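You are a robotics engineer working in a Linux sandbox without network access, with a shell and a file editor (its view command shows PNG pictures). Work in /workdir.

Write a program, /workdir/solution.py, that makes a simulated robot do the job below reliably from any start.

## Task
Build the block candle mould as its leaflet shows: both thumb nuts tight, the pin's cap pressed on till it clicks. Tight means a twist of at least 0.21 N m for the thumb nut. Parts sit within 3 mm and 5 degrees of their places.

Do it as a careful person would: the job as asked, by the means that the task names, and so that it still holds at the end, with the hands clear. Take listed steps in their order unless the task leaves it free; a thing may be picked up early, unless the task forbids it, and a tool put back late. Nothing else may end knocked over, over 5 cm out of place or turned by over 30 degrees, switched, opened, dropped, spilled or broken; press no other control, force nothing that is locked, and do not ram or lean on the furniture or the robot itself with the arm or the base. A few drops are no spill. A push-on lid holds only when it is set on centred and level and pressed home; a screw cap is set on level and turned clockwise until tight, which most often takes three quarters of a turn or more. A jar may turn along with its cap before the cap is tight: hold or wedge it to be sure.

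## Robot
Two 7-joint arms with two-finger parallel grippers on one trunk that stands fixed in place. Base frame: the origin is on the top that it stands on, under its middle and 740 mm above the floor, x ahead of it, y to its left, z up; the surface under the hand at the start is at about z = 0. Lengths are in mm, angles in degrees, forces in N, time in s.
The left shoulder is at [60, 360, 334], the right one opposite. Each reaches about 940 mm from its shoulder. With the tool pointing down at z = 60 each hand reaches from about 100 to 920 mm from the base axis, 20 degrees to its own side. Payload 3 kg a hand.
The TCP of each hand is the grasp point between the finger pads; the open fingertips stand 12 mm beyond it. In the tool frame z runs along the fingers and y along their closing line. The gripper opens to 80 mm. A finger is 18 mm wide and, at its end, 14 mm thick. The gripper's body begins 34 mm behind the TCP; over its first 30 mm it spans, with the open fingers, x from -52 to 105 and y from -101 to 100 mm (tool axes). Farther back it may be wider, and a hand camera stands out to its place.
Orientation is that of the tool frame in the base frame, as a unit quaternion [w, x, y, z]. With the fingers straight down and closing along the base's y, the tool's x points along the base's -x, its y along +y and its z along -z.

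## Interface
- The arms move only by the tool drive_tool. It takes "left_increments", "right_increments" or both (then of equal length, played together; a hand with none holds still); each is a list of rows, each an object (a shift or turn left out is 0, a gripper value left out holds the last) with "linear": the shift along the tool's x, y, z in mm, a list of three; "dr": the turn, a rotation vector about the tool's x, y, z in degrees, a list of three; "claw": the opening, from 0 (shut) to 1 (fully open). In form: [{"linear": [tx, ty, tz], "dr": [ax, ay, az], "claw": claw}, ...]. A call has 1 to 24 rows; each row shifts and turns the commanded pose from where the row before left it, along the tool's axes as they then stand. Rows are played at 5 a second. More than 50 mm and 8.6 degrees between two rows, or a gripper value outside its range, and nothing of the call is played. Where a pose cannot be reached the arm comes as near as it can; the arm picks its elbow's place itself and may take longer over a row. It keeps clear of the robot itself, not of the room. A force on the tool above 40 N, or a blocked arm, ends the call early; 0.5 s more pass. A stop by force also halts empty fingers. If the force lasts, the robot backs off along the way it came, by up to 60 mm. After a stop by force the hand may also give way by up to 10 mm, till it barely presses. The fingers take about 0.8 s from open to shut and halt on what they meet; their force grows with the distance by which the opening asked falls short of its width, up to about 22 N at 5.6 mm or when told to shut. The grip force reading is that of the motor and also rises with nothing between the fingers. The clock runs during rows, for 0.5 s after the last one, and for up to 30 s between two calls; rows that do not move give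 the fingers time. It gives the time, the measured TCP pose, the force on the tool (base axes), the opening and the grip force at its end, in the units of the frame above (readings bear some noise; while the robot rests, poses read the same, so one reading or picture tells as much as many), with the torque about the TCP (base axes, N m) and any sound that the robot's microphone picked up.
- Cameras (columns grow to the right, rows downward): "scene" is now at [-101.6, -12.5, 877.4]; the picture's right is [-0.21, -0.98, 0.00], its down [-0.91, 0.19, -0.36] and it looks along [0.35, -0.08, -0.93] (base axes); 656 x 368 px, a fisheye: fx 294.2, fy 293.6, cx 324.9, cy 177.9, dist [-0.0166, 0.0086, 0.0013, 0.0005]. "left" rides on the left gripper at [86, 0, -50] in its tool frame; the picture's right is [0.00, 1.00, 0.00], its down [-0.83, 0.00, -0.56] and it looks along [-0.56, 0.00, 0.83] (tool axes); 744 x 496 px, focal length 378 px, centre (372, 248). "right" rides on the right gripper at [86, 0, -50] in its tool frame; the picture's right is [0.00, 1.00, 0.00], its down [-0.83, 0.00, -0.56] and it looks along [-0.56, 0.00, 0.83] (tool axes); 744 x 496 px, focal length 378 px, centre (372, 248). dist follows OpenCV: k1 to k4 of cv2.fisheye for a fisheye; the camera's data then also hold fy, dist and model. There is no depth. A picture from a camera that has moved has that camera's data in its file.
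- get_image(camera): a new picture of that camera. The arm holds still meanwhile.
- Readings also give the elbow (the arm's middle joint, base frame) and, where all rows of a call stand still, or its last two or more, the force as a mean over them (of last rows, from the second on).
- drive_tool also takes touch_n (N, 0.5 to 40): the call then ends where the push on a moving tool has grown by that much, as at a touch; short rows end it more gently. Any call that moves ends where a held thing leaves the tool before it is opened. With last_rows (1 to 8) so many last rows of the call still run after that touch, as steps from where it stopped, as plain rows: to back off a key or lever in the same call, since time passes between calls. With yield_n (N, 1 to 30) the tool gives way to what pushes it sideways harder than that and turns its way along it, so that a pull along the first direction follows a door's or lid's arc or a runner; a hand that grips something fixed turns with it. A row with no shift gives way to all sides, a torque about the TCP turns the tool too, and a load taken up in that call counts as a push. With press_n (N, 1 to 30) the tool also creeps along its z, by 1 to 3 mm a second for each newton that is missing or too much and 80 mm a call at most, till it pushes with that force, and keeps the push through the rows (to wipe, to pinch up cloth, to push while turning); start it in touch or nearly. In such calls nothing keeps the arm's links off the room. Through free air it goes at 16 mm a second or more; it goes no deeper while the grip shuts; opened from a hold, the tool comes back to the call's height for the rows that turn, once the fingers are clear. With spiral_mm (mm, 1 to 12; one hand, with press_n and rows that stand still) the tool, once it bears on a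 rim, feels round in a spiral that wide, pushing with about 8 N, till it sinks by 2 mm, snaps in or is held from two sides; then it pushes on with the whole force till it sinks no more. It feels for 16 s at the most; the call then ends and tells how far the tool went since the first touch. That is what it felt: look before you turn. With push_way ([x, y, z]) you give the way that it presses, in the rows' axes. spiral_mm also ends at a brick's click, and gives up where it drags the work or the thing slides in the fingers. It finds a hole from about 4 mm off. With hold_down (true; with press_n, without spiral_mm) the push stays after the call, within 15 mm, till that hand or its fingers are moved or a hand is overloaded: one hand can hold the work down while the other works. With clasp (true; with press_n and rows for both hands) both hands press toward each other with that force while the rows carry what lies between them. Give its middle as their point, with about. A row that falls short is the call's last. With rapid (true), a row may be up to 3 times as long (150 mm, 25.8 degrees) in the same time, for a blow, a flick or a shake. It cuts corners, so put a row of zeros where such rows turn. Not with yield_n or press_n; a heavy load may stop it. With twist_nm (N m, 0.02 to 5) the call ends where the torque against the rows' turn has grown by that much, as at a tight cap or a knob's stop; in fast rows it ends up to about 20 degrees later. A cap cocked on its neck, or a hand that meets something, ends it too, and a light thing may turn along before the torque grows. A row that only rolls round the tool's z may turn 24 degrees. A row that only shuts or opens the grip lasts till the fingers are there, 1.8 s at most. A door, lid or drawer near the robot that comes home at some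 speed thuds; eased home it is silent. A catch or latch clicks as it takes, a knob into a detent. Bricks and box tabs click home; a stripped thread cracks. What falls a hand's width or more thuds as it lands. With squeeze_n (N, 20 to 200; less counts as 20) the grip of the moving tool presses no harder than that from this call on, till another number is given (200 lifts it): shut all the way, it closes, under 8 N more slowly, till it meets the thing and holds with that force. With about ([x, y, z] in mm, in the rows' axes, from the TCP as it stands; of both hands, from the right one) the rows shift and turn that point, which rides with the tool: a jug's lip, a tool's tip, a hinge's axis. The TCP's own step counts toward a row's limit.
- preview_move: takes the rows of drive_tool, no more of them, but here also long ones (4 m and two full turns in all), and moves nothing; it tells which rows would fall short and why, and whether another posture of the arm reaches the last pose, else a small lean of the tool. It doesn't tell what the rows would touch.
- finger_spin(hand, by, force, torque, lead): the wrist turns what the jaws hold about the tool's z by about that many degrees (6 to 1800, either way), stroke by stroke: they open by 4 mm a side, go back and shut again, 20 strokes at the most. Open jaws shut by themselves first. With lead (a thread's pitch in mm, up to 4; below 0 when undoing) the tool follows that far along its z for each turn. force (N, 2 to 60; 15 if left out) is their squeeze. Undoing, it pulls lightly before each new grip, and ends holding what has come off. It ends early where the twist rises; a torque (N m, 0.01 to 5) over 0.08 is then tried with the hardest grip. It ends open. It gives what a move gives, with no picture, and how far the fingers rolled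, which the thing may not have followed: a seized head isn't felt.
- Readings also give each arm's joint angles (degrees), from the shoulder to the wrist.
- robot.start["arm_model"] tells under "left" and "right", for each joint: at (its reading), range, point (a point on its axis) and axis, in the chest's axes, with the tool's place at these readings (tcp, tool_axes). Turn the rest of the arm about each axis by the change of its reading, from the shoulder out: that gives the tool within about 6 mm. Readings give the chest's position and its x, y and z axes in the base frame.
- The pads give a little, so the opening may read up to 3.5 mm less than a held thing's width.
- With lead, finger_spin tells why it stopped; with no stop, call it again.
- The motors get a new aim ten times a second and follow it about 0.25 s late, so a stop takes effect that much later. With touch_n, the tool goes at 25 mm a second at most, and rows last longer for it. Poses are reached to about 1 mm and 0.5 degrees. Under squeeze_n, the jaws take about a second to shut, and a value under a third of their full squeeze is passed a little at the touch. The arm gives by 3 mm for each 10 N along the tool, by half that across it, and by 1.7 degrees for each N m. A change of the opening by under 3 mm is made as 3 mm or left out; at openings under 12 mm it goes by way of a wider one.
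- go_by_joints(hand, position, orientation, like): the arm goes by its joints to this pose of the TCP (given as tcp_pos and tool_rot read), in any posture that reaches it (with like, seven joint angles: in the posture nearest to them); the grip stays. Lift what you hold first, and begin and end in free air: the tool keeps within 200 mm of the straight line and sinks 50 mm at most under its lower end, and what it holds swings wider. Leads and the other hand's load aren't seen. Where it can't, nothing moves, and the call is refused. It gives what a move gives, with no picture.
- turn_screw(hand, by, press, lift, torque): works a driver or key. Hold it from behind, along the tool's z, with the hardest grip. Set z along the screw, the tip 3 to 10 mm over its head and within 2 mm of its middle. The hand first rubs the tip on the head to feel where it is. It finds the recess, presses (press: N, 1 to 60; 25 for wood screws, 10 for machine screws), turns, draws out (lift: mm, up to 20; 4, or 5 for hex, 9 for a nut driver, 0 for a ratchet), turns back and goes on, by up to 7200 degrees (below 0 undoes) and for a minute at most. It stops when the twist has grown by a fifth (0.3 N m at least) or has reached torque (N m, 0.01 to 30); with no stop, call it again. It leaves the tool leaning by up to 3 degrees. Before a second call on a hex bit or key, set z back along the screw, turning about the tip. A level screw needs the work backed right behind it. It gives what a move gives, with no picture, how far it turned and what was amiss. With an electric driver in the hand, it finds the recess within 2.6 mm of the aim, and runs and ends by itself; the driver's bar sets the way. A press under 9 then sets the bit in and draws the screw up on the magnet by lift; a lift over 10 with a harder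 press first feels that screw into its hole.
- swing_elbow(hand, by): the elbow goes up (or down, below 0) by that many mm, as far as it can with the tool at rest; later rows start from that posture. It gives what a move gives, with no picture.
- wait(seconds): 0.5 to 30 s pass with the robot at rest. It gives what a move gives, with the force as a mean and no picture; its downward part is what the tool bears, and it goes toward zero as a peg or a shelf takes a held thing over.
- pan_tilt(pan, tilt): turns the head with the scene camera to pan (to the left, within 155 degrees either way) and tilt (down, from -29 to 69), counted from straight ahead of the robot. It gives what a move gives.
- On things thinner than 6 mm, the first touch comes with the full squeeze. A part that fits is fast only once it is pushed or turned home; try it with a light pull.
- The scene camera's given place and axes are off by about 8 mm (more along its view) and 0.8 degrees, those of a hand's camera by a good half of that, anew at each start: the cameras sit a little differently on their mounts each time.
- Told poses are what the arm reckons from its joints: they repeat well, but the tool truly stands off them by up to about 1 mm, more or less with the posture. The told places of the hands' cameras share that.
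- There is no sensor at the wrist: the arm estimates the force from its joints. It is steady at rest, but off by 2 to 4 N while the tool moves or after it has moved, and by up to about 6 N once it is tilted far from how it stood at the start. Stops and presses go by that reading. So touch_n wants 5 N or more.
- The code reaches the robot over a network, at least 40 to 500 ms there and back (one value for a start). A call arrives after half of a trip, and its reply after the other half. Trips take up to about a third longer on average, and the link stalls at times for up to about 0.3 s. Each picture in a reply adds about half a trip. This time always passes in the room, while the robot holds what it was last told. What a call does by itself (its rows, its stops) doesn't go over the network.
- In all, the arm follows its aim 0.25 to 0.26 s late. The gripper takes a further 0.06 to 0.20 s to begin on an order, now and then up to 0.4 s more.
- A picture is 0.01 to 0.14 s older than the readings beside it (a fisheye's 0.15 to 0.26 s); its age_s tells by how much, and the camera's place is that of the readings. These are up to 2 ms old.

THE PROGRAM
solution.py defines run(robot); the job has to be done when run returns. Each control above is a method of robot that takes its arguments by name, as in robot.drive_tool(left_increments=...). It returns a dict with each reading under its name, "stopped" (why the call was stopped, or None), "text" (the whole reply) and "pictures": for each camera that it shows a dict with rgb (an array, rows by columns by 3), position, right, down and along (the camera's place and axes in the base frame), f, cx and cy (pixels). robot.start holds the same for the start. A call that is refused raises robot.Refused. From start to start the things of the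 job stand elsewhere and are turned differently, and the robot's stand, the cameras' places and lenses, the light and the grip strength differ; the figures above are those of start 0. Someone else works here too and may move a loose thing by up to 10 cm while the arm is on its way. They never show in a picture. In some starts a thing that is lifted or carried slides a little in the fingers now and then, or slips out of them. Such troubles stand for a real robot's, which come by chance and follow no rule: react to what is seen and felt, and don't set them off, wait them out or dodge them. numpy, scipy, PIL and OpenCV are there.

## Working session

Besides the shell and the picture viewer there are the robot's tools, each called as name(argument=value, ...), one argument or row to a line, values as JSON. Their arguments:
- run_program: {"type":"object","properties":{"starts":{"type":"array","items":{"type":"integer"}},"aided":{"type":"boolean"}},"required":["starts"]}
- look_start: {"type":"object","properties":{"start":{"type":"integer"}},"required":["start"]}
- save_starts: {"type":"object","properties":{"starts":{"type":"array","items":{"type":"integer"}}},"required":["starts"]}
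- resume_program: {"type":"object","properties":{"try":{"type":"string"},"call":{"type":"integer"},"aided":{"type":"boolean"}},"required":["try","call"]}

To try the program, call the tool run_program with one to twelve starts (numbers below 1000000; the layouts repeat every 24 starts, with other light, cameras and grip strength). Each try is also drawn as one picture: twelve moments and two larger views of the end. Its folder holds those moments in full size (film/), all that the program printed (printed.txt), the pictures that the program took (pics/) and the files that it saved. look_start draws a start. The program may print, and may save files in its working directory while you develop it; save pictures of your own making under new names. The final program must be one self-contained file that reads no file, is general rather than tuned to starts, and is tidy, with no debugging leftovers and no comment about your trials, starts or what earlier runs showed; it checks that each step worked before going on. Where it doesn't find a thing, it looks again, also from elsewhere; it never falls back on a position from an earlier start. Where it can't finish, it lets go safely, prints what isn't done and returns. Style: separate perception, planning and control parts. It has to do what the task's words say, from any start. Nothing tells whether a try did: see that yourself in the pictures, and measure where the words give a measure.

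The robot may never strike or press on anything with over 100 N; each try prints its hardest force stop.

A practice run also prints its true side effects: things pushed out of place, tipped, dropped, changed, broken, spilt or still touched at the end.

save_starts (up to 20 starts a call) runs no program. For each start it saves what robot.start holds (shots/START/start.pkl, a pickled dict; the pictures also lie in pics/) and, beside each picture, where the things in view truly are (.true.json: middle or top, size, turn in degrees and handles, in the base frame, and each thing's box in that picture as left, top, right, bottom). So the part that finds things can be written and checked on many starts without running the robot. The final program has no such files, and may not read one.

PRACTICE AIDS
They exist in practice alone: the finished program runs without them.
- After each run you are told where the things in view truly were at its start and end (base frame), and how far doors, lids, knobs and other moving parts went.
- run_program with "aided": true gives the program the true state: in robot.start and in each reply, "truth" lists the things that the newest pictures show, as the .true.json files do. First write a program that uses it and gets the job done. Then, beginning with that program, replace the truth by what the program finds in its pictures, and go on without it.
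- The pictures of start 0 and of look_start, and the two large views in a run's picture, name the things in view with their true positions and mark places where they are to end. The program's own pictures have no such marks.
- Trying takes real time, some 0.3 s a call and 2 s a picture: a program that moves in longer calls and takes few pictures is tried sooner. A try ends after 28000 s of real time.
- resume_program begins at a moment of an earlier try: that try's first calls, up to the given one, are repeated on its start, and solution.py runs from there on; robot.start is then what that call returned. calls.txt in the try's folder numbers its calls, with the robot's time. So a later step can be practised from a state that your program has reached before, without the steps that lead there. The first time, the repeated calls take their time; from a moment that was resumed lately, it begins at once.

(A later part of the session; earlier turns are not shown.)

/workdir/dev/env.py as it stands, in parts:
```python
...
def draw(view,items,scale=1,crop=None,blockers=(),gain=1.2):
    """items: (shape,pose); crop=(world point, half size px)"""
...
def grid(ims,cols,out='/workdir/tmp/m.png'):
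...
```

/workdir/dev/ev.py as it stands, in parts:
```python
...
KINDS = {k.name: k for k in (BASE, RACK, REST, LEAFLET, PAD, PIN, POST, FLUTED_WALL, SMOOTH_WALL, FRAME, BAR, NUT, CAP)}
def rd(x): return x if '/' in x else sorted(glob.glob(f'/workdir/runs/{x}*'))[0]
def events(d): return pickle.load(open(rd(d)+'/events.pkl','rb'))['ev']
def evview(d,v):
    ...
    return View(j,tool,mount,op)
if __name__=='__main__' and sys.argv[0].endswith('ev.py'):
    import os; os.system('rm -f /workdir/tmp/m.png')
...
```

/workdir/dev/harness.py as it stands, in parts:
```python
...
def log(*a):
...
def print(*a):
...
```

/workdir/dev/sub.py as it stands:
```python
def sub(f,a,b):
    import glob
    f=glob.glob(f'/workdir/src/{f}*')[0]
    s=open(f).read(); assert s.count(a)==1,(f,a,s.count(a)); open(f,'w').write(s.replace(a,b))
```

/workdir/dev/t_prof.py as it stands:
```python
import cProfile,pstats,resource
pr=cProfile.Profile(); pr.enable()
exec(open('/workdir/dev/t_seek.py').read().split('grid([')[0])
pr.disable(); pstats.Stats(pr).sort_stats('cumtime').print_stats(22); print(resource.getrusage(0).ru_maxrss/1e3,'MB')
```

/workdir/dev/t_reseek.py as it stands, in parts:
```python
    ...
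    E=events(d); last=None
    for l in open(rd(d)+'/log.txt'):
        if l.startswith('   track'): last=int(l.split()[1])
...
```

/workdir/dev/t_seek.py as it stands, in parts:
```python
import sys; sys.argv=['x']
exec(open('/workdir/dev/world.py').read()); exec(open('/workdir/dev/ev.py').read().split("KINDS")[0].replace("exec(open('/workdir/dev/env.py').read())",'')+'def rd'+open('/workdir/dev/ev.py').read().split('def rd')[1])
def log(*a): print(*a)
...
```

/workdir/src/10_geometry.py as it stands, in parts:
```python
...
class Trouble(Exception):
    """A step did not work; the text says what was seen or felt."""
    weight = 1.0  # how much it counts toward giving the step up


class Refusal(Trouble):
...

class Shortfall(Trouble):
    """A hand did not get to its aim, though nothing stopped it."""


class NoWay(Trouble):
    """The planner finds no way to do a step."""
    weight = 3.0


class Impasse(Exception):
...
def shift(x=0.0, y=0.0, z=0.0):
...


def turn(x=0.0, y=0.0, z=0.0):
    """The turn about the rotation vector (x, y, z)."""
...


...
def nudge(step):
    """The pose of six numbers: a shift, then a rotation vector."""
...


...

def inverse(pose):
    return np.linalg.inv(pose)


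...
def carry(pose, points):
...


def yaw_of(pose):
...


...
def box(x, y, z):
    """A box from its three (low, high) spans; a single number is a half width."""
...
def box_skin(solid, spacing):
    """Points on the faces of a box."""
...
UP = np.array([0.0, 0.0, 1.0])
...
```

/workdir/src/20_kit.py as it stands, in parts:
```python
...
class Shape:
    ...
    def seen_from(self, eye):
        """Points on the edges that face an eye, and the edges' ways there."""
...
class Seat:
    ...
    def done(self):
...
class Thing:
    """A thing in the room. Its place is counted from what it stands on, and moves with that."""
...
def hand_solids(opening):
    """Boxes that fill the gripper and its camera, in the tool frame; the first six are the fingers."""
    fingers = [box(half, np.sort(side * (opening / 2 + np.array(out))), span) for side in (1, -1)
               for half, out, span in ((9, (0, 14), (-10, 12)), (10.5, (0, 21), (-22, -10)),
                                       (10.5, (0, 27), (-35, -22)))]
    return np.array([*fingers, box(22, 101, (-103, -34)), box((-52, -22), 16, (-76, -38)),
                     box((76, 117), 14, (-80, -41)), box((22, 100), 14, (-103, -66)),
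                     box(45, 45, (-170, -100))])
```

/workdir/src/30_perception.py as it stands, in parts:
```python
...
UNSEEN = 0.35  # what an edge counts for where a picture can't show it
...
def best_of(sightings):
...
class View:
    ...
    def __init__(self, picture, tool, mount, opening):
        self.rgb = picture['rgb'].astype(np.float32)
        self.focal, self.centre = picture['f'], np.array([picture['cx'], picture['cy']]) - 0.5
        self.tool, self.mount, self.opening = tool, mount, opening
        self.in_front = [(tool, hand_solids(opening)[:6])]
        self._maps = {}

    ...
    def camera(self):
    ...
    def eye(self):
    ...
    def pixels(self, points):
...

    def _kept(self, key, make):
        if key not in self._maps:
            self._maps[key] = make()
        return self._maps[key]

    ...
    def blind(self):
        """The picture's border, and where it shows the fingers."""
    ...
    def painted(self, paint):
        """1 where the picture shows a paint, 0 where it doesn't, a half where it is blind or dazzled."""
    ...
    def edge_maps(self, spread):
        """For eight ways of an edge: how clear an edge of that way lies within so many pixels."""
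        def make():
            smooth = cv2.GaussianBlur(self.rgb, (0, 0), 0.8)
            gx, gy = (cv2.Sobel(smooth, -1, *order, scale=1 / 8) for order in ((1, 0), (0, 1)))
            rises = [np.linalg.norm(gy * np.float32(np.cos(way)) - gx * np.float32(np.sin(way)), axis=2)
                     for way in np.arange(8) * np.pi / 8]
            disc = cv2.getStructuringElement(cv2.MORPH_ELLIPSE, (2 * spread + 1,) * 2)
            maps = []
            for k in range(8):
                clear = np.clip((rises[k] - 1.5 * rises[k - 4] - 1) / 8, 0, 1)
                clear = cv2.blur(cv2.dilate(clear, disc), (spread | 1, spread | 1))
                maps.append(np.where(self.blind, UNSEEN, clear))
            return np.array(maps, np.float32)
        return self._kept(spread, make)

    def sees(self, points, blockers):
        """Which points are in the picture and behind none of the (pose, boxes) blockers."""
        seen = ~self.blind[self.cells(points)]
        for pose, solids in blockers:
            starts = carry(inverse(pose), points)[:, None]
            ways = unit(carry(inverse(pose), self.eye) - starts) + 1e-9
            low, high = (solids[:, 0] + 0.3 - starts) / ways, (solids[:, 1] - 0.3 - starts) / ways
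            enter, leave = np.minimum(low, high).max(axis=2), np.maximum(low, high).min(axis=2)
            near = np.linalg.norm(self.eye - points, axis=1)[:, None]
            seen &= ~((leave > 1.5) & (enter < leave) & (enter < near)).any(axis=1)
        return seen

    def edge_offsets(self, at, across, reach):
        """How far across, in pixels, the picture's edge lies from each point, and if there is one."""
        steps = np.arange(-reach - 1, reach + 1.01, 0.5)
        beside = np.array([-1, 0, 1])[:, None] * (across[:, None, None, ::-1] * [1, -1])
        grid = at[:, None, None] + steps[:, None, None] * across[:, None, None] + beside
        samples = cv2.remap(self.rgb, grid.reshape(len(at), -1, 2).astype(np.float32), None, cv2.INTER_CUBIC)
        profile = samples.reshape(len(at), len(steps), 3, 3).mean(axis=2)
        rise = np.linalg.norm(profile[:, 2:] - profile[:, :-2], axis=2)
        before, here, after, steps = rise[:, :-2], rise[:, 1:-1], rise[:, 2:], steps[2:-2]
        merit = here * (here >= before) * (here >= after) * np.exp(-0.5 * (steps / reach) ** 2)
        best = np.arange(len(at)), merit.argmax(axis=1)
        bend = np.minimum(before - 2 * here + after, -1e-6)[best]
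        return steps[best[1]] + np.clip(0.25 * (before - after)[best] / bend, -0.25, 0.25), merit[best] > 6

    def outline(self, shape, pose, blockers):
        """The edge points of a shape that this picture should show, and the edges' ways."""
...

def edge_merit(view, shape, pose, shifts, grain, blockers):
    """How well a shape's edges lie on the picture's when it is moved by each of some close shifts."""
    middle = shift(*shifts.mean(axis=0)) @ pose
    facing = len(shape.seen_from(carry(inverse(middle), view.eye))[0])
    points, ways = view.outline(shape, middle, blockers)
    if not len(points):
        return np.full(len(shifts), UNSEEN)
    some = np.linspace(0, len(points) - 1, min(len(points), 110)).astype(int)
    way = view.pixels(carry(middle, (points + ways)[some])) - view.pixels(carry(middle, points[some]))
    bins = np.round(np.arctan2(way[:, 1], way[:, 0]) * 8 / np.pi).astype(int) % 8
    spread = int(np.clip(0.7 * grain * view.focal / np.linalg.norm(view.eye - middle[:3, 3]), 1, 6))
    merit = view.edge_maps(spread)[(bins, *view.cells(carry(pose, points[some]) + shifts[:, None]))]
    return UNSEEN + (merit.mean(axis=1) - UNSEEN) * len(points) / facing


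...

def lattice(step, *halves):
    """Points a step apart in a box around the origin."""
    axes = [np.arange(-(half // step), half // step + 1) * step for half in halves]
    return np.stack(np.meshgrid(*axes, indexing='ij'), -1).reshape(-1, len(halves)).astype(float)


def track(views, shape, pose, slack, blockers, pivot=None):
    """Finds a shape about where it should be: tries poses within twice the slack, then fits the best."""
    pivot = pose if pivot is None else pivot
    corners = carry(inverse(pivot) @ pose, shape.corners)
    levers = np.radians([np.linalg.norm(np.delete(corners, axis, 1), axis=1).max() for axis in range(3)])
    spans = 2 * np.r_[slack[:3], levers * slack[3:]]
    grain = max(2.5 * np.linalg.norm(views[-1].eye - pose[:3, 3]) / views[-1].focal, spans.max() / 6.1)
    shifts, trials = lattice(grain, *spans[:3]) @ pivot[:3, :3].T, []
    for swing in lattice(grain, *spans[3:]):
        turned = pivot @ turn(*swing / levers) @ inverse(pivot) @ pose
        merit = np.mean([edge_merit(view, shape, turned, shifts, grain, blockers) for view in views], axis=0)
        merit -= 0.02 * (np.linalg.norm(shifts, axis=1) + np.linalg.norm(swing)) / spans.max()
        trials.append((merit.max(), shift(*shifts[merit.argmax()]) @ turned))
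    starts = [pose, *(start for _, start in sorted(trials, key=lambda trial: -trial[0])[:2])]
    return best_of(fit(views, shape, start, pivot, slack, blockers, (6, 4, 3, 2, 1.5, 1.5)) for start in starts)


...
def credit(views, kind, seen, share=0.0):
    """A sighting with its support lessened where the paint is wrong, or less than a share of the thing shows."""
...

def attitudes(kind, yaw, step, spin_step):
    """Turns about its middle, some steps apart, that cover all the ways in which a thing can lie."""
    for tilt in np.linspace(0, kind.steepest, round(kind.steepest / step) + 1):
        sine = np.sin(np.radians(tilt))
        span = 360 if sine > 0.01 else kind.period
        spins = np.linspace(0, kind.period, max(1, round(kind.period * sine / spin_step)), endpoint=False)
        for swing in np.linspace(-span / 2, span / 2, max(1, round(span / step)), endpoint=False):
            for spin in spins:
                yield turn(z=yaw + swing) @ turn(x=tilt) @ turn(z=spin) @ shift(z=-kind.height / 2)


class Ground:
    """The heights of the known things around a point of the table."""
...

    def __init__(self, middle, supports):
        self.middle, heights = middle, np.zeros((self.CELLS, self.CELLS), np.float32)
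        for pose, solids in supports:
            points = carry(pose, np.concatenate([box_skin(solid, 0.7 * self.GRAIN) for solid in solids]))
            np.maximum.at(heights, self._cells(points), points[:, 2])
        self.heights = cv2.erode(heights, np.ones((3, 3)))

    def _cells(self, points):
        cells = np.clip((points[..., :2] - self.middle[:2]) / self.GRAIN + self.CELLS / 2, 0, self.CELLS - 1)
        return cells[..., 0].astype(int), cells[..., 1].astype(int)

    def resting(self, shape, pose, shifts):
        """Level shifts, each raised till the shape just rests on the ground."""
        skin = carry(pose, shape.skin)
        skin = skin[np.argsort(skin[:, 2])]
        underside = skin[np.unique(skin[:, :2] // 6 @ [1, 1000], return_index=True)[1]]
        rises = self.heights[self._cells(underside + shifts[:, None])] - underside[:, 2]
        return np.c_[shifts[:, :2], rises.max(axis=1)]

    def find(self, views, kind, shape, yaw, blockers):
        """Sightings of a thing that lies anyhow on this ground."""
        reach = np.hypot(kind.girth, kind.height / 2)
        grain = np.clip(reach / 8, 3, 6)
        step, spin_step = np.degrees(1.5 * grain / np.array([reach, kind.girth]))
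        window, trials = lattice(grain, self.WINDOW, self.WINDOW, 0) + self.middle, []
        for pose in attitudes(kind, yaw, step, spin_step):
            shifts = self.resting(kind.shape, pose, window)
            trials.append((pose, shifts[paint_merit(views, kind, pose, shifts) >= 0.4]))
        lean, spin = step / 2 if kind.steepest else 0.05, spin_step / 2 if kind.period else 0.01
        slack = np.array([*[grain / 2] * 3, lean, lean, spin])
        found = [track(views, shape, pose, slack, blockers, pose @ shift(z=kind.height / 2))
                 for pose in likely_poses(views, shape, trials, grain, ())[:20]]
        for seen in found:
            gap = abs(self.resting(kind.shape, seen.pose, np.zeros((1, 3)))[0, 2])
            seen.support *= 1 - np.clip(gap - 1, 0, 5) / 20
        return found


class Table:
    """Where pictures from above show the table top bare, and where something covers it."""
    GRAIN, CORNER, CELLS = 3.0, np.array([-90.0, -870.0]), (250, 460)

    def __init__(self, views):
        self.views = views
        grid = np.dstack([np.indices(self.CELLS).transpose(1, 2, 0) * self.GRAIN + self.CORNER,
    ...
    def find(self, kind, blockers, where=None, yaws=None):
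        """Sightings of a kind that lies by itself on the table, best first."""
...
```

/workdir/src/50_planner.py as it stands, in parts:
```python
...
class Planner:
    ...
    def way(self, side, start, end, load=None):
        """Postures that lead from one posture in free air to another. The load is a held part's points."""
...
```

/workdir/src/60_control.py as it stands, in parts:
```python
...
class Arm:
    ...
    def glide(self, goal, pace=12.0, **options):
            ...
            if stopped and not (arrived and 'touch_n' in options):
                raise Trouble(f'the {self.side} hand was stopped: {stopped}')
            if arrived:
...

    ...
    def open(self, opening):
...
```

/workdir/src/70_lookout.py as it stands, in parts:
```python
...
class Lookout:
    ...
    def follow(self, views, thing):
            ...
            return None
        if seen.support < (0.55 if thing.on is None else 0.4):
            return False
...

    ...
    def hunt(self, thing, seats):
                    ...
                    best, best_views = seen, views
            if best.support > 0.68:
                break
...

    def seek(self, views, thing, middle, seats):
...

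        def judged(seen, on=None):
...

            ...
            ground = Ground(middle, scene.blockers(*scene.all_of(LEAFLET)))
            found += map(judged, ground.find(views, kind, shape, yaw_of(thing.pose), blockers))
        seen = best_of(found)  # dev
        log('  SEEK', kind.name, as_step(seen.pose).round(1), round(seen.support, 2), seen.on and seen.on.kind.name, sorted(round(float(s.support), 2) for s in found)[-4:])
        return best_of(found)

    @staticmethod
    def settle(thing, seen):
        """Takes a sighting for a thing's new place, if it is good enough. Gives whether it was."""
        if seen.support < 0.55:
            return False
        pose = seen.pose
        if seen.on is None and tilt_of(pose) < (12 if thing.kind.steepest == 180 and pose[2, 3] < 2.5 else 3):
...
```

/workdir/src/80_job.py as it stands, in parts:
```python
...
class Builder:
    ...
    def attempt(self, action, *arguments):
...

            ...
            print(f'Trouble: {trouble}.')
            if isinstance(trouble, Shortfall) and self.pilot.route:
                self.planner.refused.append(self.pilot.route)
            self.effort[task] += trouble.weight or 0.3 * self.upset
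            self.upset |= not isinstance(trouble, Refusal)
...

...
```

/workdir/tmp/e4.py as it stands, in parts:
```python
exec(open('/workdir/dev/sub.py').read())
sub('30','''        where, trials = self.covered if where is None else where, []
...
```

```bash
cd /workdir; cp -r src tmp/src_before_speed; python3 - <<'E'
exec(open('dev/sub.py').read())
sub('20','''box((22, 100), 14, (-103, -66)),
                     box(45, 45, (-170, -100))])''','''box((22, 100), 14, (-103, -66)),
                     box(30, 98, (-150, -103)), box(45, 45, (-170, -100))])''')
sub('30','''    def _kept(self, key, make):''','''    def sample(self, image, points, shifts, ways=None):
        """An image's values at some points, with a row for each shift that moves them.

        With ways at the points, the image has a layer for each eighth of a half turn.
        """
        axes, (height, width) = self.camera[:3, :3].T, image.shape[-2:]
        x, y, depth = np.float32(axes @ (points - self.eye).T)[:, None] + np.float32(axes @ shifts.T)[:, :, None]
        depth = np.maximum(depth, 1e-3)
        x, y, (column, row) = x / depth, y / depth, (self.centre + 0.5).tolist()
        cells = (np.int32(np.clip(y * self.focal + row, 0, height - 1)) * width
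                 + np.int32(np.clip(x * self.focal + column, 0, width - 1)))
        if ways is not None:
            across, down, away = np.float32(axes @ ways.T)
            cells += (np.int32(cv2.phase(across - x * away, down - y * away) * (8 / np.pi) + 0.5) & 7) * height * width
        return image.take(cells)

    def _kept(self, key, make):''')
sub('30',"self.focal, self.centre = picture['f'],","self.focal, self.centre = float(picture['f']),")
sub('30','''how clear an edge of that way lies within so many pixels."""''','''how clear an edge of that way lies within so many pixels, up to 255."""''')
sub('30','''                maps.append(np.where(self.blind, UNSEEN, clear))
            return np.array(maps, np.float32)''','''                maps.append(np.uint8(255 * np.where(self.blind, UNSEEN, clear)))
            return np.array(maps)''')
s=open('src/30_perception.py').read()
i,j=s.index('        seen = ~self.blind[self.cells(points)]'),s.index('    def edge_offsets')
s=s[:i]+'''        seen, rays = ~self.blind[self.cells(points)], self.eye - points
        lengths = np.linalg.norm(rays, axis=1)
        for pose, solids in blockers:
            starts = pose[:3, :3].T @ (points - pose[:3, 3]).T
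            paces = 1 / (pose[:3, :3].T @ rays.T / lengths + 1e-9)
            low, high = ((solids[:, side, :, None] + 0.3 - 0.6 * side - starts) * paces for side in (0, 1))
            enter, leave = np.minimum(low, high).max(axis=1), np.maximum(low, high).min(axis=1)
            seen &= ~((leave > 1.5) & (enter < np.minimum(leave, lengths))).any(axis=0)
        return seen

'''+s[j:]
i,j=s.index('def edge_merit('),s.index('def lattice(')
s=s[:i]+'''class Template:
    """Some of the edge points that pictures should show of a shape at one pose, for trying poses like it."""

    def __init__(self, views, shape, pose, grain, blockers, count=80):
        self.parts = []
        for view in views:
            points, ways = view.outline(shape, pose, blockers)
            if len(points):
                share = len(points) / len(shape.seen_from(carry(inverse(pose), view.eye))[0]) / len(views)
                some = np.linspace(0, len(points) - 1, min(len(points), count)).astype(int)
                spread = int(np.clip(0.7 * grain * view.focal / np.linalg.norm(view.eye - pose[:3, 3]), 1, 6))
                self.parts.append((view, view.edge_maps(spread), points[some], ways[some], share))

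    def merit(self, pose, shifts):
        """How well the points lie on the pictures' edges, for each shift that moves a pose."""
        merit = np.full(len(shifts), UNSEEN)
        for view, maps, points, ways, share in self.parts:
            clear = view.sample(maps, carry(pose, points), shifts, ways @ pose[:3, :3].T)
            merit += share * (clear.sum(axis=1) / (255 * len(points)) - UNSEEN)
        return merit


def paint_merit(views, kind, pose, shifts=np.zeros((1, 3))):
    """The share of a thing's spots that show its paint, when it is moved by each of the shifts."""
    spots = carry(pose, kind.spots)
    return np.mean([view.sample(view.painted(kind.paint), spots, shifts).mean(axis=1) for view in views], axis=0)


def likely_poses(views, shape, trials, grain, blockers, span=50, count=80):
    """Trials are pairs of a pose and shifts for it. Gives the best of every patch and lie, best first.

    One template with a count of points serves for all the shifts within a span.
    """
    best = {}
    for pose, shifts in trials:
        groups = (shifts[:, :2] + span / 2) // span @ [1, 1000]
        for near in (shifts[groups == group] for group in np.unique(groups)):
            merit = Template(views, shape, shift(*near.mean(axis=0)) @ pose, grain, blockers, count).merit(pose, near)
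            for k in np.argsort(-merit)[:6]:
                key = *((near[k, :2] + pose[:2, 3]) // 50), *np.round(1.4 * pose[:3, 2])
                if merit[k] > best.get(key, (-1,))[0]:
                    best[key] = merit[k], shift(*near[k]) @ pose
    return [pose for _, pose in sorted(best.values(), key=lambda pair: -pair[0])]


'''+s[j:]
open('src/30_perception.py','w').write(s)
sub('30','''    shifts, trials = lattice(grain, *spans[:3]) @ pivot[:3, :3].T, []
    for swing in lattice(grain, *spans[3:]):
        turned = pivot @ turn(*swing / levers) @ inverse(pivot) @ pose
        merit = np.mean([edge_merit(view, shape, turned, shifts, grain, blockers) for view in views], axis=0)
        merit -= 0.02 * (np.linalg.norm(shifts, axis=1) + np.linalg.norm(swing)) / spans.max()''','''    template = Template(views, shape, pose, grain, blockers)
    shifts, trials = lattice(grain, *spans[:3]) @ pivot[:3, :3].T, []
    for swing in lattice(grain, *spans[3:]):
        turned = pivot @ turn(*swing / levers) @ inverse(pivot) @ pose
        merit = template.merit(turned, shifts)
        merit -= 0.02 * (np.linalg.norm(shifts, axis=1) + np.linalg.norm(swing)) / spans.max()''')
s=open('src/30_perception.py').read()
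i,j=s.index('    def find(self, views, kind, shape, yaw, blockers):'),s.index('class Table:')
s=s[:i]+'''    def find(self, views, kind, shape, yaw, blockers):
        """Sightings of a thing that lies anyhow on this ground, the likeliest first."""
        reach = np.hypot(kind.girth, kind.height / 2)
        grain = np.clip(reach / 8, 3, 6)
        step, spin_step = np.minimum(np.degrees(1.5 * grain / np.array([reach, kind.girth])), 30)
        window, trials = lattice(grain, self.WINDOW, self.WINDOW, 0), []
        tinted = [paint_merit(views, kind, shift(z=-kind.height / 2), window + self.middle + height * UP)
                  for height in range(0, 140, 10)]
        window = window[np.max(tinted, axis=0) >= 0.15]
        for pose in (shift(*self.middle) @ pose for pose in attitudes(kind, yaw, step, spin_step)):
            shifts = self.resting(kind.shape, pose, window)
            trials.append((pose, shifts[paint_merit(views, kind, pose, shifts) >= 0.4]))
        trials = [(pose, lattice(grain / 2, *[grain / 2] * 3))
                  for pose in likely_poses(views, shape, trials, grain, (), 999, 36)[:120]]
        lean, spin = step / 2 if kind.steepest else 0.05, spin_step / 2 if kind.period else 0.01
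        slack = np.array([*[grain / 2] * 3, lean, lean, spin])
        for pose in likely_poses(views, shape, trials, 0.7 * grain, blockers)[:16]:
            seen = track(views, shape, pose, slack, blockers, pose @ shift(z=kind.height / 2))
            gap = abs(self.resting(kind.shape, seen.pose, np.zeros((1, 3)))[0, 2])
            seen.support *= 1 - np.clip(gap - 1, 0, 5) / 20
            yield seen


'''+s[j:]
open('src/30_perception.py','w').write(s)
sub('70','''            found += map(judged, ground.find(views, kind, shape, yaw_of(thing.pose), blockers))
''','''            for seen in ground.find(views, kind, shape, yaw_of(thing.pose), blockers):
                found.append(judged(seen))
                if found[-1].support > 0.8 and kind.steepest < 180:
                    break
''')
sub('70','if best.support > 0.68:','if best.support > 0.62:')
sub('10','''def inverse(pose):
    return np.linalg.inv(pose)''','''def inverse(pose):
    return np.linalg.inv(pose)''')
E
OMP_NUM_THREADS=1 python3 dev/t_prof.py 2>&1 | cut -c1-130 | grep -v "^$" | head -30
```

```text
  SEEK post [ 465.5 -171.8   29.4  -15.8  -90.8  -21.6] 0.79 None [0.79, 0.79, 0.79, 0.79]
The post is 65 mm from its last place and tilted by 91 degrees.
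True [ 419.8  -151.57   28.19] 17.110748052597046
         3235883 function calls (3216749 primitive calls) in 18.480 seconds
   Ordered by: cumulative time
   List reduced from 2664 to 22 due to restriction <22>
   ncalls  tottime  percall  cumtime  percall filename:lineno(function)
    533/1    0.015    0.000   18.485   18.485 {built-in method builtins.exec}
        1    0.001    0.001   17.110   17.110 /workdir/src/70_lookout.py:216(seek)
       17    0.044    0.003   14.359    0.845 /workdir/src/30_perception.py:357(find)
       25    0.111    0.004    7.692    0.308 /workdir/src/30_perception.py:239(track)
      709    2.164    0.003    4.483    0.006 /workdir/src/30_perception.py:349(resting)
4311/1986    0.003    0.000    4.465    0.002 {built-in method builtins.max}
       27    0.000    0.000    4.462    0.165 /workdir/src/30_perception.py:27(best_of)
      100    0.001    0.000    4.461    0.045 /workdir/src/30_perception.py:254(<genexpr>)
       75    0.207    0.003    4.460    0.059 /workdir/src/30_perception.py:161(fit)
     5386    0.197    0.000    3.835    0.001 /workdir/src/30_perception.py:201(merit)
        2    0.121    0.060    3.829    1.914 /workdir/src/30_perception.py:216(likely_poses)
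    18344    2.577    0.000    3.818    0.000 /workdir/src/30_perception.py:64(sample)
     3864    0.093    0.000    3.019    0.001 /workdir/src/30_perception.py:154(outline)
      838    0.061    0.000    2.442    0.003 /workdir/src/30_perception.py:191(__init__)
     3864    1.041    0.000    2.377    0.001 /workdir/src/30_perception.py:128(sees)
      726    1.544    0.002    2.018    0.003 /workdir/src/30_perception.py:345(_cells)
   181278    1.806    0.000    1.806    0.000 {method 'reduce' of 'numpy.ufunc' objects}
     1350    0.449    0.000    1.335    0.001 /workdir/src/30_perception.py:140(edge_offsets)
        1    0.000    0.000    1.282    1.282 <string>:1(<module>)
    633/5    0.006    0.000    1.007    0.201 <frozen importlib._bootstrap>:1349(_find_and_load)
    631/5    0.004    0.000    1.006    0.201 <frozen importlib._bootstrap>:1304(_find_and_load_unlocked)
    604/6    0.003    0.000    1.005    0.168 <frozen importlib._bootstrap>:911(_load_unlocked)
204.888 MB
```

```bash
cd /workdir; python3 - <<'E'
exec(open('dev/sub.py').read())
sub('30','''        window, trials = lattice(grain, self.WINDOW, self.WINDOW, 0), []
        tinted = [paint_merit(views, kind, shift(z=-kind.height / 2), window + self.middle + height * UP)
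                  for height in range(0, 140, 10)]
        window = window[np.max(tinted, axis=0) >= 0.15]
''','''        window, column, trials = lattice(grain, self.WINDOW, self.WINDOW, 0), np.outer(np.arange(2, 150, 4), UP), []
        tint = np.mean([view.sample(view.painted(kind.paint), column + self.middle, window) for view in views], axis=0)
        window = window[cKDTree(window[tint.max(axis=1) > 0.45]).query(window)[0] < reach]
''')
s=open('src/30_perception.py').read()
i,j=s.index('    def __init__(self, middle, supports):'),s.index('    def find(self, views, kind, shape, yaw, blockers):')
s=s[:i]+'''    def __init__(self, middle, supports):
        self.middle, heights = middle, np.zeros(self.CELLS ** 2, np.float32)
        self.corner = middle - self.GRAIN * self.CELLS / 2
        for pose, solids in supports:
            points = carry(pose, np.concatenate([box_skin(solid, 0.7 * self.GRAIN) for solid in solids]))
            points = points[np.abs(points - middle)[:, :2].max(axis=1) < self.GRAIN * (self.CELLS / 2 - 1)]
            np.maximum.at(heights, self._cells(points - self.corner), points[:, 2])
        self.heights = cv2.erode(heights.reshape(self.CELLS, -1), np.ones((3, 3)))

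    def _cells(self, steps):
        return np.round(steps[:, :2] / self.GRAIN).astype(int) @ [self.CELLS, 1]

    def resting(self, shape, pose, shifts):
        """Level shifts, each raised till the shape just rests on the ground."""
        skin = carry(pose, shape.skin)
        skin = skin[np.argsort(skin[:, 2])]
        underside = skin[np.unique(skin[:, :2] // 6 @ [1, 1000], return_index=True)[1]]
        cells = self._cells(underside - self.corner)[:, None] + self._cells(shifts)
        rises = self.heights.take(cells, mode='clip') - np.float32(underside[:, 2:])
        return np.c_[shifts[:, :2], rises.max(axis=0)]

'''+s[j:]
open('src/30_perception.py','w').write(s)
E
cat > dev/t_seekset.py <<'E'
# t_seekset.py part of : reruns Ground.find on all recorded SEEKs that were free sightings
exec(open('/workdir/dev/ev.py').read().split("if __name__")[0])
import re,os,resource
def cases():
    for d in sorted(glob.glob('/workdir/runs/03[4-9]*')+glob.glob('/workdir/runs/04*')):
        if not os.path.exists(d+'/events.pkl') or 'SEEK' not in open(d+'/log.txt').read(): continue
        E=None; last=None; done=[]
        for l in open(d+'/log.txt'):
            if l.startswith('   track'): last=int(l.split()[1])
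            m=re.match(r'  SEEK ([a-z ]+) \[(.*?)\] ([\d.]+) (\w+)',l)
            if m and m[4]=='None' and float(m[3])>=0.55 and m[1]!='base':
                pose=nudge(np.array([float(x) for x in m[2].split()]))
                if any(np.linalg.norm(pose[:3,3]-p)<5 for p in done): continue
                done.append(pose[:3,3]); E=E or events(d)
                yield d,KINDS[m[1]],pose,float(m[3]),E[last]
if sys.argv[0].endswith('t_seekset.py'):
  for n,(d,kind,pose,sup,e) in enumerate(cases()):
    if (n%int(sys.argv[2])!=int(sys.argv[1])) if len(sys.argv)==3 else (str(n) not in sys.argv[3:]): continue
    views=[evview(d,w) for w in e['views']]; t=time.time(); v=views[0]; mid=v.eye-v.camera[:3,2]*v.eye[2]/v.camera[2,2]
    found=[]
    for s in Ground(mid,[b for b in e['blockers'] if b[1][0,1,2]<200]).find(views,kind,kind.shape,yaw_of(pose),e['blockers']):
        found.append(credit(views,kind,s,0.3))
        if s.support>0.8 and kind.steepest<180: break
    b=best_of(found); off=np.linalg.norm(Thing(kind,b.pose).middle-Thing(kind,pose).middle); dot=b.pose[:3,2]@pose[:3,2]
    print(n,d[-11:].replace('_start','_'),kind.name[:5],f'old {sup} new {b.support:.2f} rank {[id(x) for x in found].index(id(b))} off {off:.1f} dot {abs(dot) if kind.reversible else dot:.2f} {time.time()-t:.0f}s','' if off<3 else '<<<',flush=True)
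  print(resource.getrusage(0).ru_maxrss//1000,'MB')
E
export OMP_NUM_THREADS=1; (python3 dev/t_seekset.py 0 2 > tmp/a.txt 2>&1 &  python3 dev/t_seekset.py 1 2 > tmp/b.txt 2>&1; wait); sort -n tmp/a.txt tmp/b.txt
```

```text
0 037_34 post old 0.9 new 0.89 rank 0 off 0.1 dot 1.00 9s 
1 037_34 cap old 1.0 new 1.00 rank 1 off 0.4 dot 1.00 5s 
2 037_44 flute old 0.89 new 0.88 rank 0 off 0.1 dot 1.00 10s 
3 038_50 nut old 0.96 new 0.89 rank 0 off 0.4 dot 1.00 4s 
4 038_57 pin old 0.62 new 0.51 rank 5 off 6.6 dot 1.00 14s <<<
5 038_63 cap old 0.74 new 0.31 rank 10 off 105.2 dot 0.62 4s <<<
6 038_69 frame old 0.88 new 0.89 rank 0 off 0.0 dot 1.00 14s 
7 039_13 pad old 0.9 new 0.90 rank 13 off 0.1 dot 1.00 11s 
8 039_13 pad old 0.73 new 0.50 rank 7 off 11.6 dot -0.89 12s <<<
9 /039_6 cap old 0.7 new 0.98 rank 2 off 1.2 dot -0.04 5s 
10 040_15 pad old 0.99 new 0.99 rank 0 off 0.0 dot 1.00 17s 
11 040_22 nut old 0.95 new 0.94 rank 1 off 0.6 dot 1.00 4s 
12 040_22 nut old 0.92 new 0.90 rank 0 off 4.0 dot -1.00 5s <<<
13 /040_3 nut old 0.93 new 0.92 rank 3 off 3.8 dot -1.00 3s <<<
14 /040_3 nut old 0.81 new 0.82 rank 0 off 0.3 dot 1.00 5s 
15 /040_5 flute old 0.88 new 0.83 rank 0 off 0.1 dot 1.00 9s 
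16 /040_6 cap old 0.57 new 0.49 rank 4 off 88.8 dot -0.97 6s <<<
17 /040_6 smoot old 0.59 new 0.53 rank 7 off 67.5 dot 0.00 19s <<<
18 /040_8 nut old 0.87 new 0.88 rank 0 off 0.4 dot 1.00 5s 
19 /040_8 cap old 0.83 new 0.86 rank 3 off 0.3 dot 0.99 6s 
20 041_11 pad old 0.98 new 0.98 rank 1 off 0.1 dot 1.00 13s 
21 041_11 pad old 0.94 new 0.94 rank 0 off 0.1 dot -1.00 11s 
22 041_11 pad old 0.96 new 0.96 rank 15 off 0.3 dot 1.00 11s 
23 041_11 post old 0.65 new 0.65 rank 0 off 0.0 dot 1.00 15s 
24 041_11 post old 0.63 new 0.63 rank 2 off 0.0 dot 1.00 17s 
25 041_20 pad old 0.97 new 0.98 rank 4 off 0.2 dot -1.00 12s 
26 041_20 pin old 0.74 new 0.75 rank 0 off 0.1 dot 1.00 17s 
27 041_20 post old 0.83 new 0.81 rank 0 off 0.1 dot 1.00 10s 
28 041_20 post old 0.56 new 0.57 rank 0 off 0.0 dot 1.00 13s 
29 041_20 post old 0.56 new 0.53 rank 10 off 40.2 dot 0.46 15s <<<
30 041_20 frame old 0.9 new 0.90 rank 0 off 0.1 dot 1.00 21s 
259 MB
266 MB
```

```bash
cd /workdir; python3 - <<'E'
exec(open('dev/sub.py').read())
sub('30','''def attitudes(kind''','''def fullest(kind, sightings):
    """The best sighting or, where a thing shows alike either way up, the one there that explains most edges."""
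    best = best_of(sightings)
    middle = Thing(kind, best.pose).middle
    rivals = [seen for seen in sightings if np.linalg.norm(Thing(kind, seen.pose).middle - middle) < 8]
    return max(rivals, key=lambda seen: seen.support * seen.points ** 0.15, default=best)


def attitudes(kind''')
sub('70','seen = best_of(found)  # dev','seen = fullest(kind, found)  # dev')
sub('70','        return best_of(found)\n','        return fullest(kind, found)\n')
s=open('dev/t_seekset.py').read().replace('b=best_of(found)','b=fullest(kind,found)').replace("'' if off<3 else '<<<',flush=True)","'' if off<3 else '<<<',flush=True)\n    if len(sys.argv)>3: print([(round(float(s.support),2),s.points,np.round(carry(inverse(pose),s.pose[:3,3])).tolist(),round(float(s.pose[:3,2]@pose[:3,2]),2)) for s in found[:8]]); ims+=[draw(w,[(kind.shape,b.pose)],3,(Thing(kind,b.pose).middle,65)) for w in (views*2)[:4]]; grid(ims,4)").replace("  for n,(d,kind","  ims=[]\n  for n,(d,kind")
open('dev/t_seekset.py','w').write(s)
E
OMP_NUM_THREADS=1 python3 dev/t_seekset.py 0 1 4 21 25 | cut -c1-420
```

```text
4 038_57 pin old 0.62 new 0.51 rank 5 off 6.6 dot 1.00 18s <<<
[(0.5, 453, [0.0, 0.0, -0.0], 1.0), (0.4, 440, [0.0, 19.0, -9.0], 0.97), (0.4, 451, [0.0, -0.0, 118.0], -1.0), (0.37, 397, [46.0, 13.0, 24.0], 0.13), (0.17, 206, [-152.0, 0.0, -3.0], -0.08), (0.51, 437, [-0.0, 1.0, -4.0], 1.0), (0.43, 438, [3.0, 12.0, 115.0], -0.99), (0.26, 337, [160.0, 41.0, 34.0], -0.06)]
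21 041_11 pad old 0.94 new 0.93 rank 1 off 0.1 dot 1.00 15s 
[(0.94, 390, [0.0, -0.0, 14.0], -1.0), (0.93, 414, [0.0, -0.0, 0.0], 1.0), (0.53, 478, [-1.0, 3.0, -8.0], 0.94), (0.55, 480, [0.0, -1.0, 9.0], -0.97), (0.43, 544, [-0.0, 1.0, 8.0], -0.95), (0.41, 478, [-0.0, 2.0, 4.0], 0.89), (0.53, 544, [-2.0, 3.0, 20.0], -0.96), (0.33, 479, [-8.0, 1.0, 11.0], -0.99)]
25 041_20 pad old 0.97 new 0.98 rank 6 off 0.1 dot 1.00 18s 
[(0.97, 578, [0.0, -0.0, 0.0], 1.0), (0.96, 482, [-0.0, -0.0, 14.0], -1.0), (0.96, 482, [-0.0, -0.0, 14.0], -1.0), (0.95, 510, [-0.0, -0.0, 14.0], -1.0), (0.98, 454, [-0.0, 0.0, 14.0], -1.0), (0.96, 587, [0.0, -0.0, 0.0], 1.0), (0.98, 578, [-0.0, -0.0, 0.0], 1.0), (0.45, 510, [0.0, 4.0, 18.0], -0.9)]
263 MB
```

View /workdir/tmp/m.png

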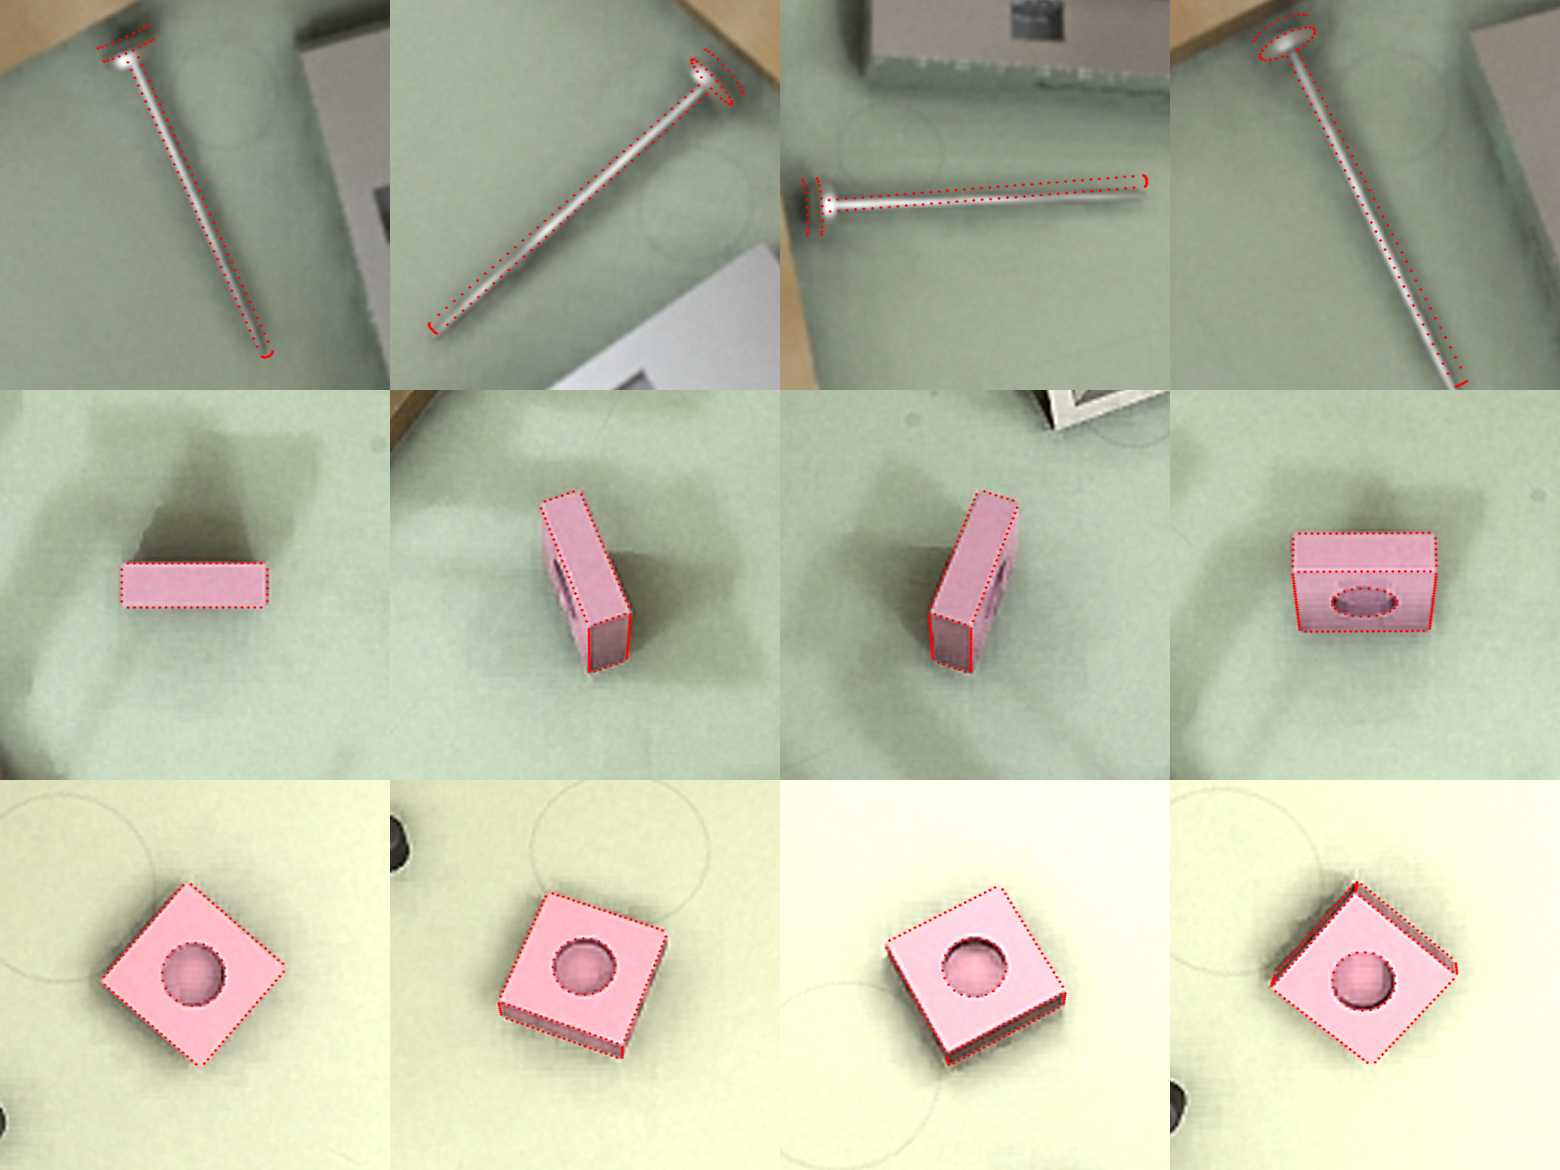

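```bash
cd /workdir; python3 - <<'E'
exec(open('dev/sub.py').read())
sub('70',"        if seen.support < 0.55:\n            return False\n        pose","        if seen.support < 0.48:\n            return False\n        pose")
sub('70',"(0.55 if thing.on is None else 0.4)","(0.4 if thing.on or thing.fallen else 0.55)")
sub('10','''class Shortfall(Trouble):
    """A hand did not get to its aim, though nothing stopped it."""
''','''class Shortfall(Trouble):
    """A hand did not get to its aim, though nothing stopped it."""
    blame = 1


class Bump(Trouble):
    """A hand met something on its way."""
    blame = 3
''')
sub('10','''    weight = 1.0  # how much it counts toward giving the step up
''','''    weight = 1.0  # how much it counts toward giving the step up
    blame = 0  # how much it counts against the route that the hand was on
''')
sub('60','''                raise Trouble(f'the {self.side} hand was stopped: {stopped}')''','''                raise (Bump if 'force' in stopped else Trouble)(f'the {self.side} hand was stopped: {stopped}')''')
sub('80','''            if isinstance(trouble, Shortfall) and self.pilot.route:
                self.planner.refused.append(self.pilot.route)
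''','''            if self.pilot.route:
                self.planner.refused += [self.pilot.route] * trouble.blame
''')
E
cat > dev/t_retrack.py <<'E'
exec(open('/workdir/dev/ev.py').read().split("if __name__")[0])
rng=np.random.default_rng(0); out=[]; t=time.time()
for d in sys.argv[1:]:
    E=events(d)
    for k in rng.choice(len(E),70,replace=False):
        e=E[k]
        if e['name']=='?': continue
        views=[evview(d,w) for w in e['views']]
        for v,f in zip(views,e['fronts']): v.in_front=f
        s=track(views,KINDS[e['name']].shape,e['prior'],e['slack'],e['blockers'],e['pivot'])
        sh=KINDS[e['name']].shape; off=np.linalg.norm(carry(s.pose,sh.corners)-carry(e['pose'],sh.corners),axis=1).max()
        out.append((off,s.support-e['support']))
        if off>0.5 or s.support-e['support']<-0.04: print(d,k,e['name'],round(off,1),round(e['support'],2),round(s.support,2),s.points)
print(len(out),np.median(out,axis=0),np.mean(out,axis=0),time.time()-t)
E
export OMP_NUM_THREADS=1; (python3 dev/t_retrack.py 040_start1 040_start7 > tmp/a.txt 2>&1 & python3 dev/t_retrack.py 040_start23 040_start10 > tmp/b.txt 2>&1; wait); cat tmp/a.txt tmp/b.txt; ls dev; head -30 dev/t_find.py
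```

```text
040_start1 292 fluted wall 3.0 0.69 0.74 76
040_start1 469 post 1.7 0.64 0.71 63
040_start1 6 base 1.2 0.93 0.93 478
040_start1 3 base 0.7 0.95 0.95 509
040_start1 214 post 1.1 0.78 0.78 527
040_start7 6 base 1.2 0.93 0.93 478
040_start7 67 rack 0.7 0.95 0.96 172
040_start7 418 nut 1.4 0.69 0.66 47
040_start7 414 nut 0.1 0.69 0.62 45
040_start7 395 nut 0.0 1.0 0.85 55
140 [0. 0.] [ 0.09 -0.  ] 61.479004859924316
040_start23 93 post 10.4 0.3 0.26 770
040_start23 8 base 0.5 0.87 0.87 481
040_start23 88 post 3.1 0.41 0.39 677
040_start23 353 post 0.5 0.84 0.84 557
040_start10 414 cap 3.8 0.77 0.71 24
040_start10 392 nut 0.1 0.88 0.71 49
040_start10 137 rack 0.6 0.98 0.98 202
040_start10 393 nut 0.8 0.9 0.76 49
140 [0. 0.] [ 0.16 -0.  ] 71.23120069503784
ba.py
base0.py
dims.py
env.py
ev.py
final.py
harness.py
lay.py
layid.py
layouts.pkl
lg.sh
m_all.py
m_cap.py
m_drop.py
m_flip.py
m_mix.py
m_near.py
m_null.py
m_nut.py
m_nut2.py
m_self.py
m_servo.py
m_short.py
m_slide.py
m_steps.py
m_survey.py
m_tw.py
meas.py
meas2.py
meas3.py
mk.py
mont.py
p_lay.py
p_over.py
p_self.py
sub.py
sum.sh
t_18.py
t_cap.py
t_capfit.py
t_fall.py
t_fallwhy.py
t_find.py
t_fit.py
t_flip.py
t_frames.py
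t_hard.py
t_inhand.py
t_kin.py
t_map.py
t_opt.py
t_opt2.py
t_plan.py
t_prof.py
t_reach.py
t_reseek.py
t_retrack.py
t_seek.py
t_seekset.py
t_seekshow.py
t_self.py
t_selfeval.py
t_selffit.py
t_selfres.py
t_surv.py
t_surv2.py
t_tab.py
t_why.py
tr.py
world.py
exec(open('/workdir/dev/env.py').read())
LL=pickle.load(open('dev/layouts.pkl','rb'))
N={'mould leaflet':LEAFLET,'mould base':BASE,'rack':RACK,'top frame':FRAME,'centring bar':BAR,'mould pad':PAD,'thumb nut':NUT,'pin cap':CAP}
ims=[]
for s in map(int,sys.argv[2:]):
    v=mkview(pickle.load(open(rundir(s)+f'/{sys.argv[1]}.pkl','rb'))[0]); T=Table([v]); L=LL[s]
    P=np.array(L['corner post']); R=upright(*P[:,:2].mean(0),0,P[0,3])@shift(26.5,-78.5); L['rack']=[(R[0,3],R[1,3],0,P[0,3])]
    row=f'{s:2d}'; items=[]; bl=[]; tt=[]
    for n,k in N.items():
        t=time.time(); where=T.covered
        if k is LEAFLET: where=where[where[:,0]>420]
        F=T.find(k,bl,where,(-102,-78) if k is LEAFLET else None); tt.append(time.time()-t)
        tr=[upright(*e[:2],0,e[3])@shift(y=-96*(k is LEAFLET)) for e in L[n]+(L.get('puzzle leaflet',[]) if k is LEAFLET else [])]
        d=[min(apart(f.pose,x) for x in tr) for f in F]
        good=[max([f.support for f in F if apart(f.pose,x)<20],default=0) for x in tr]; bad=max([f.support for f,e in zip(F,d) if e>=20],default=0)
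        row+=f' {k.name[:4]} '+','.join(f'{g*100:.0f}' for g in good)+f'/{bad*100:.0f}'+('!' if bad>=min(good) else ' ')
        got=[]
        for f in F:
            if len(got)<(2 if k in(NUT,LEAFLET) else 1) and all(apart(f.pose,g)>(300 if k is LEAFLET else 20) for g in got): got.append(f.pose); items.append((k.shape,f.pose)); bl.append((f.pose,k.shape.solids))
    print(row,np.round(tt,1))
    ims.append(draw(v,items,.85))
grid(ims[:6],3)
```

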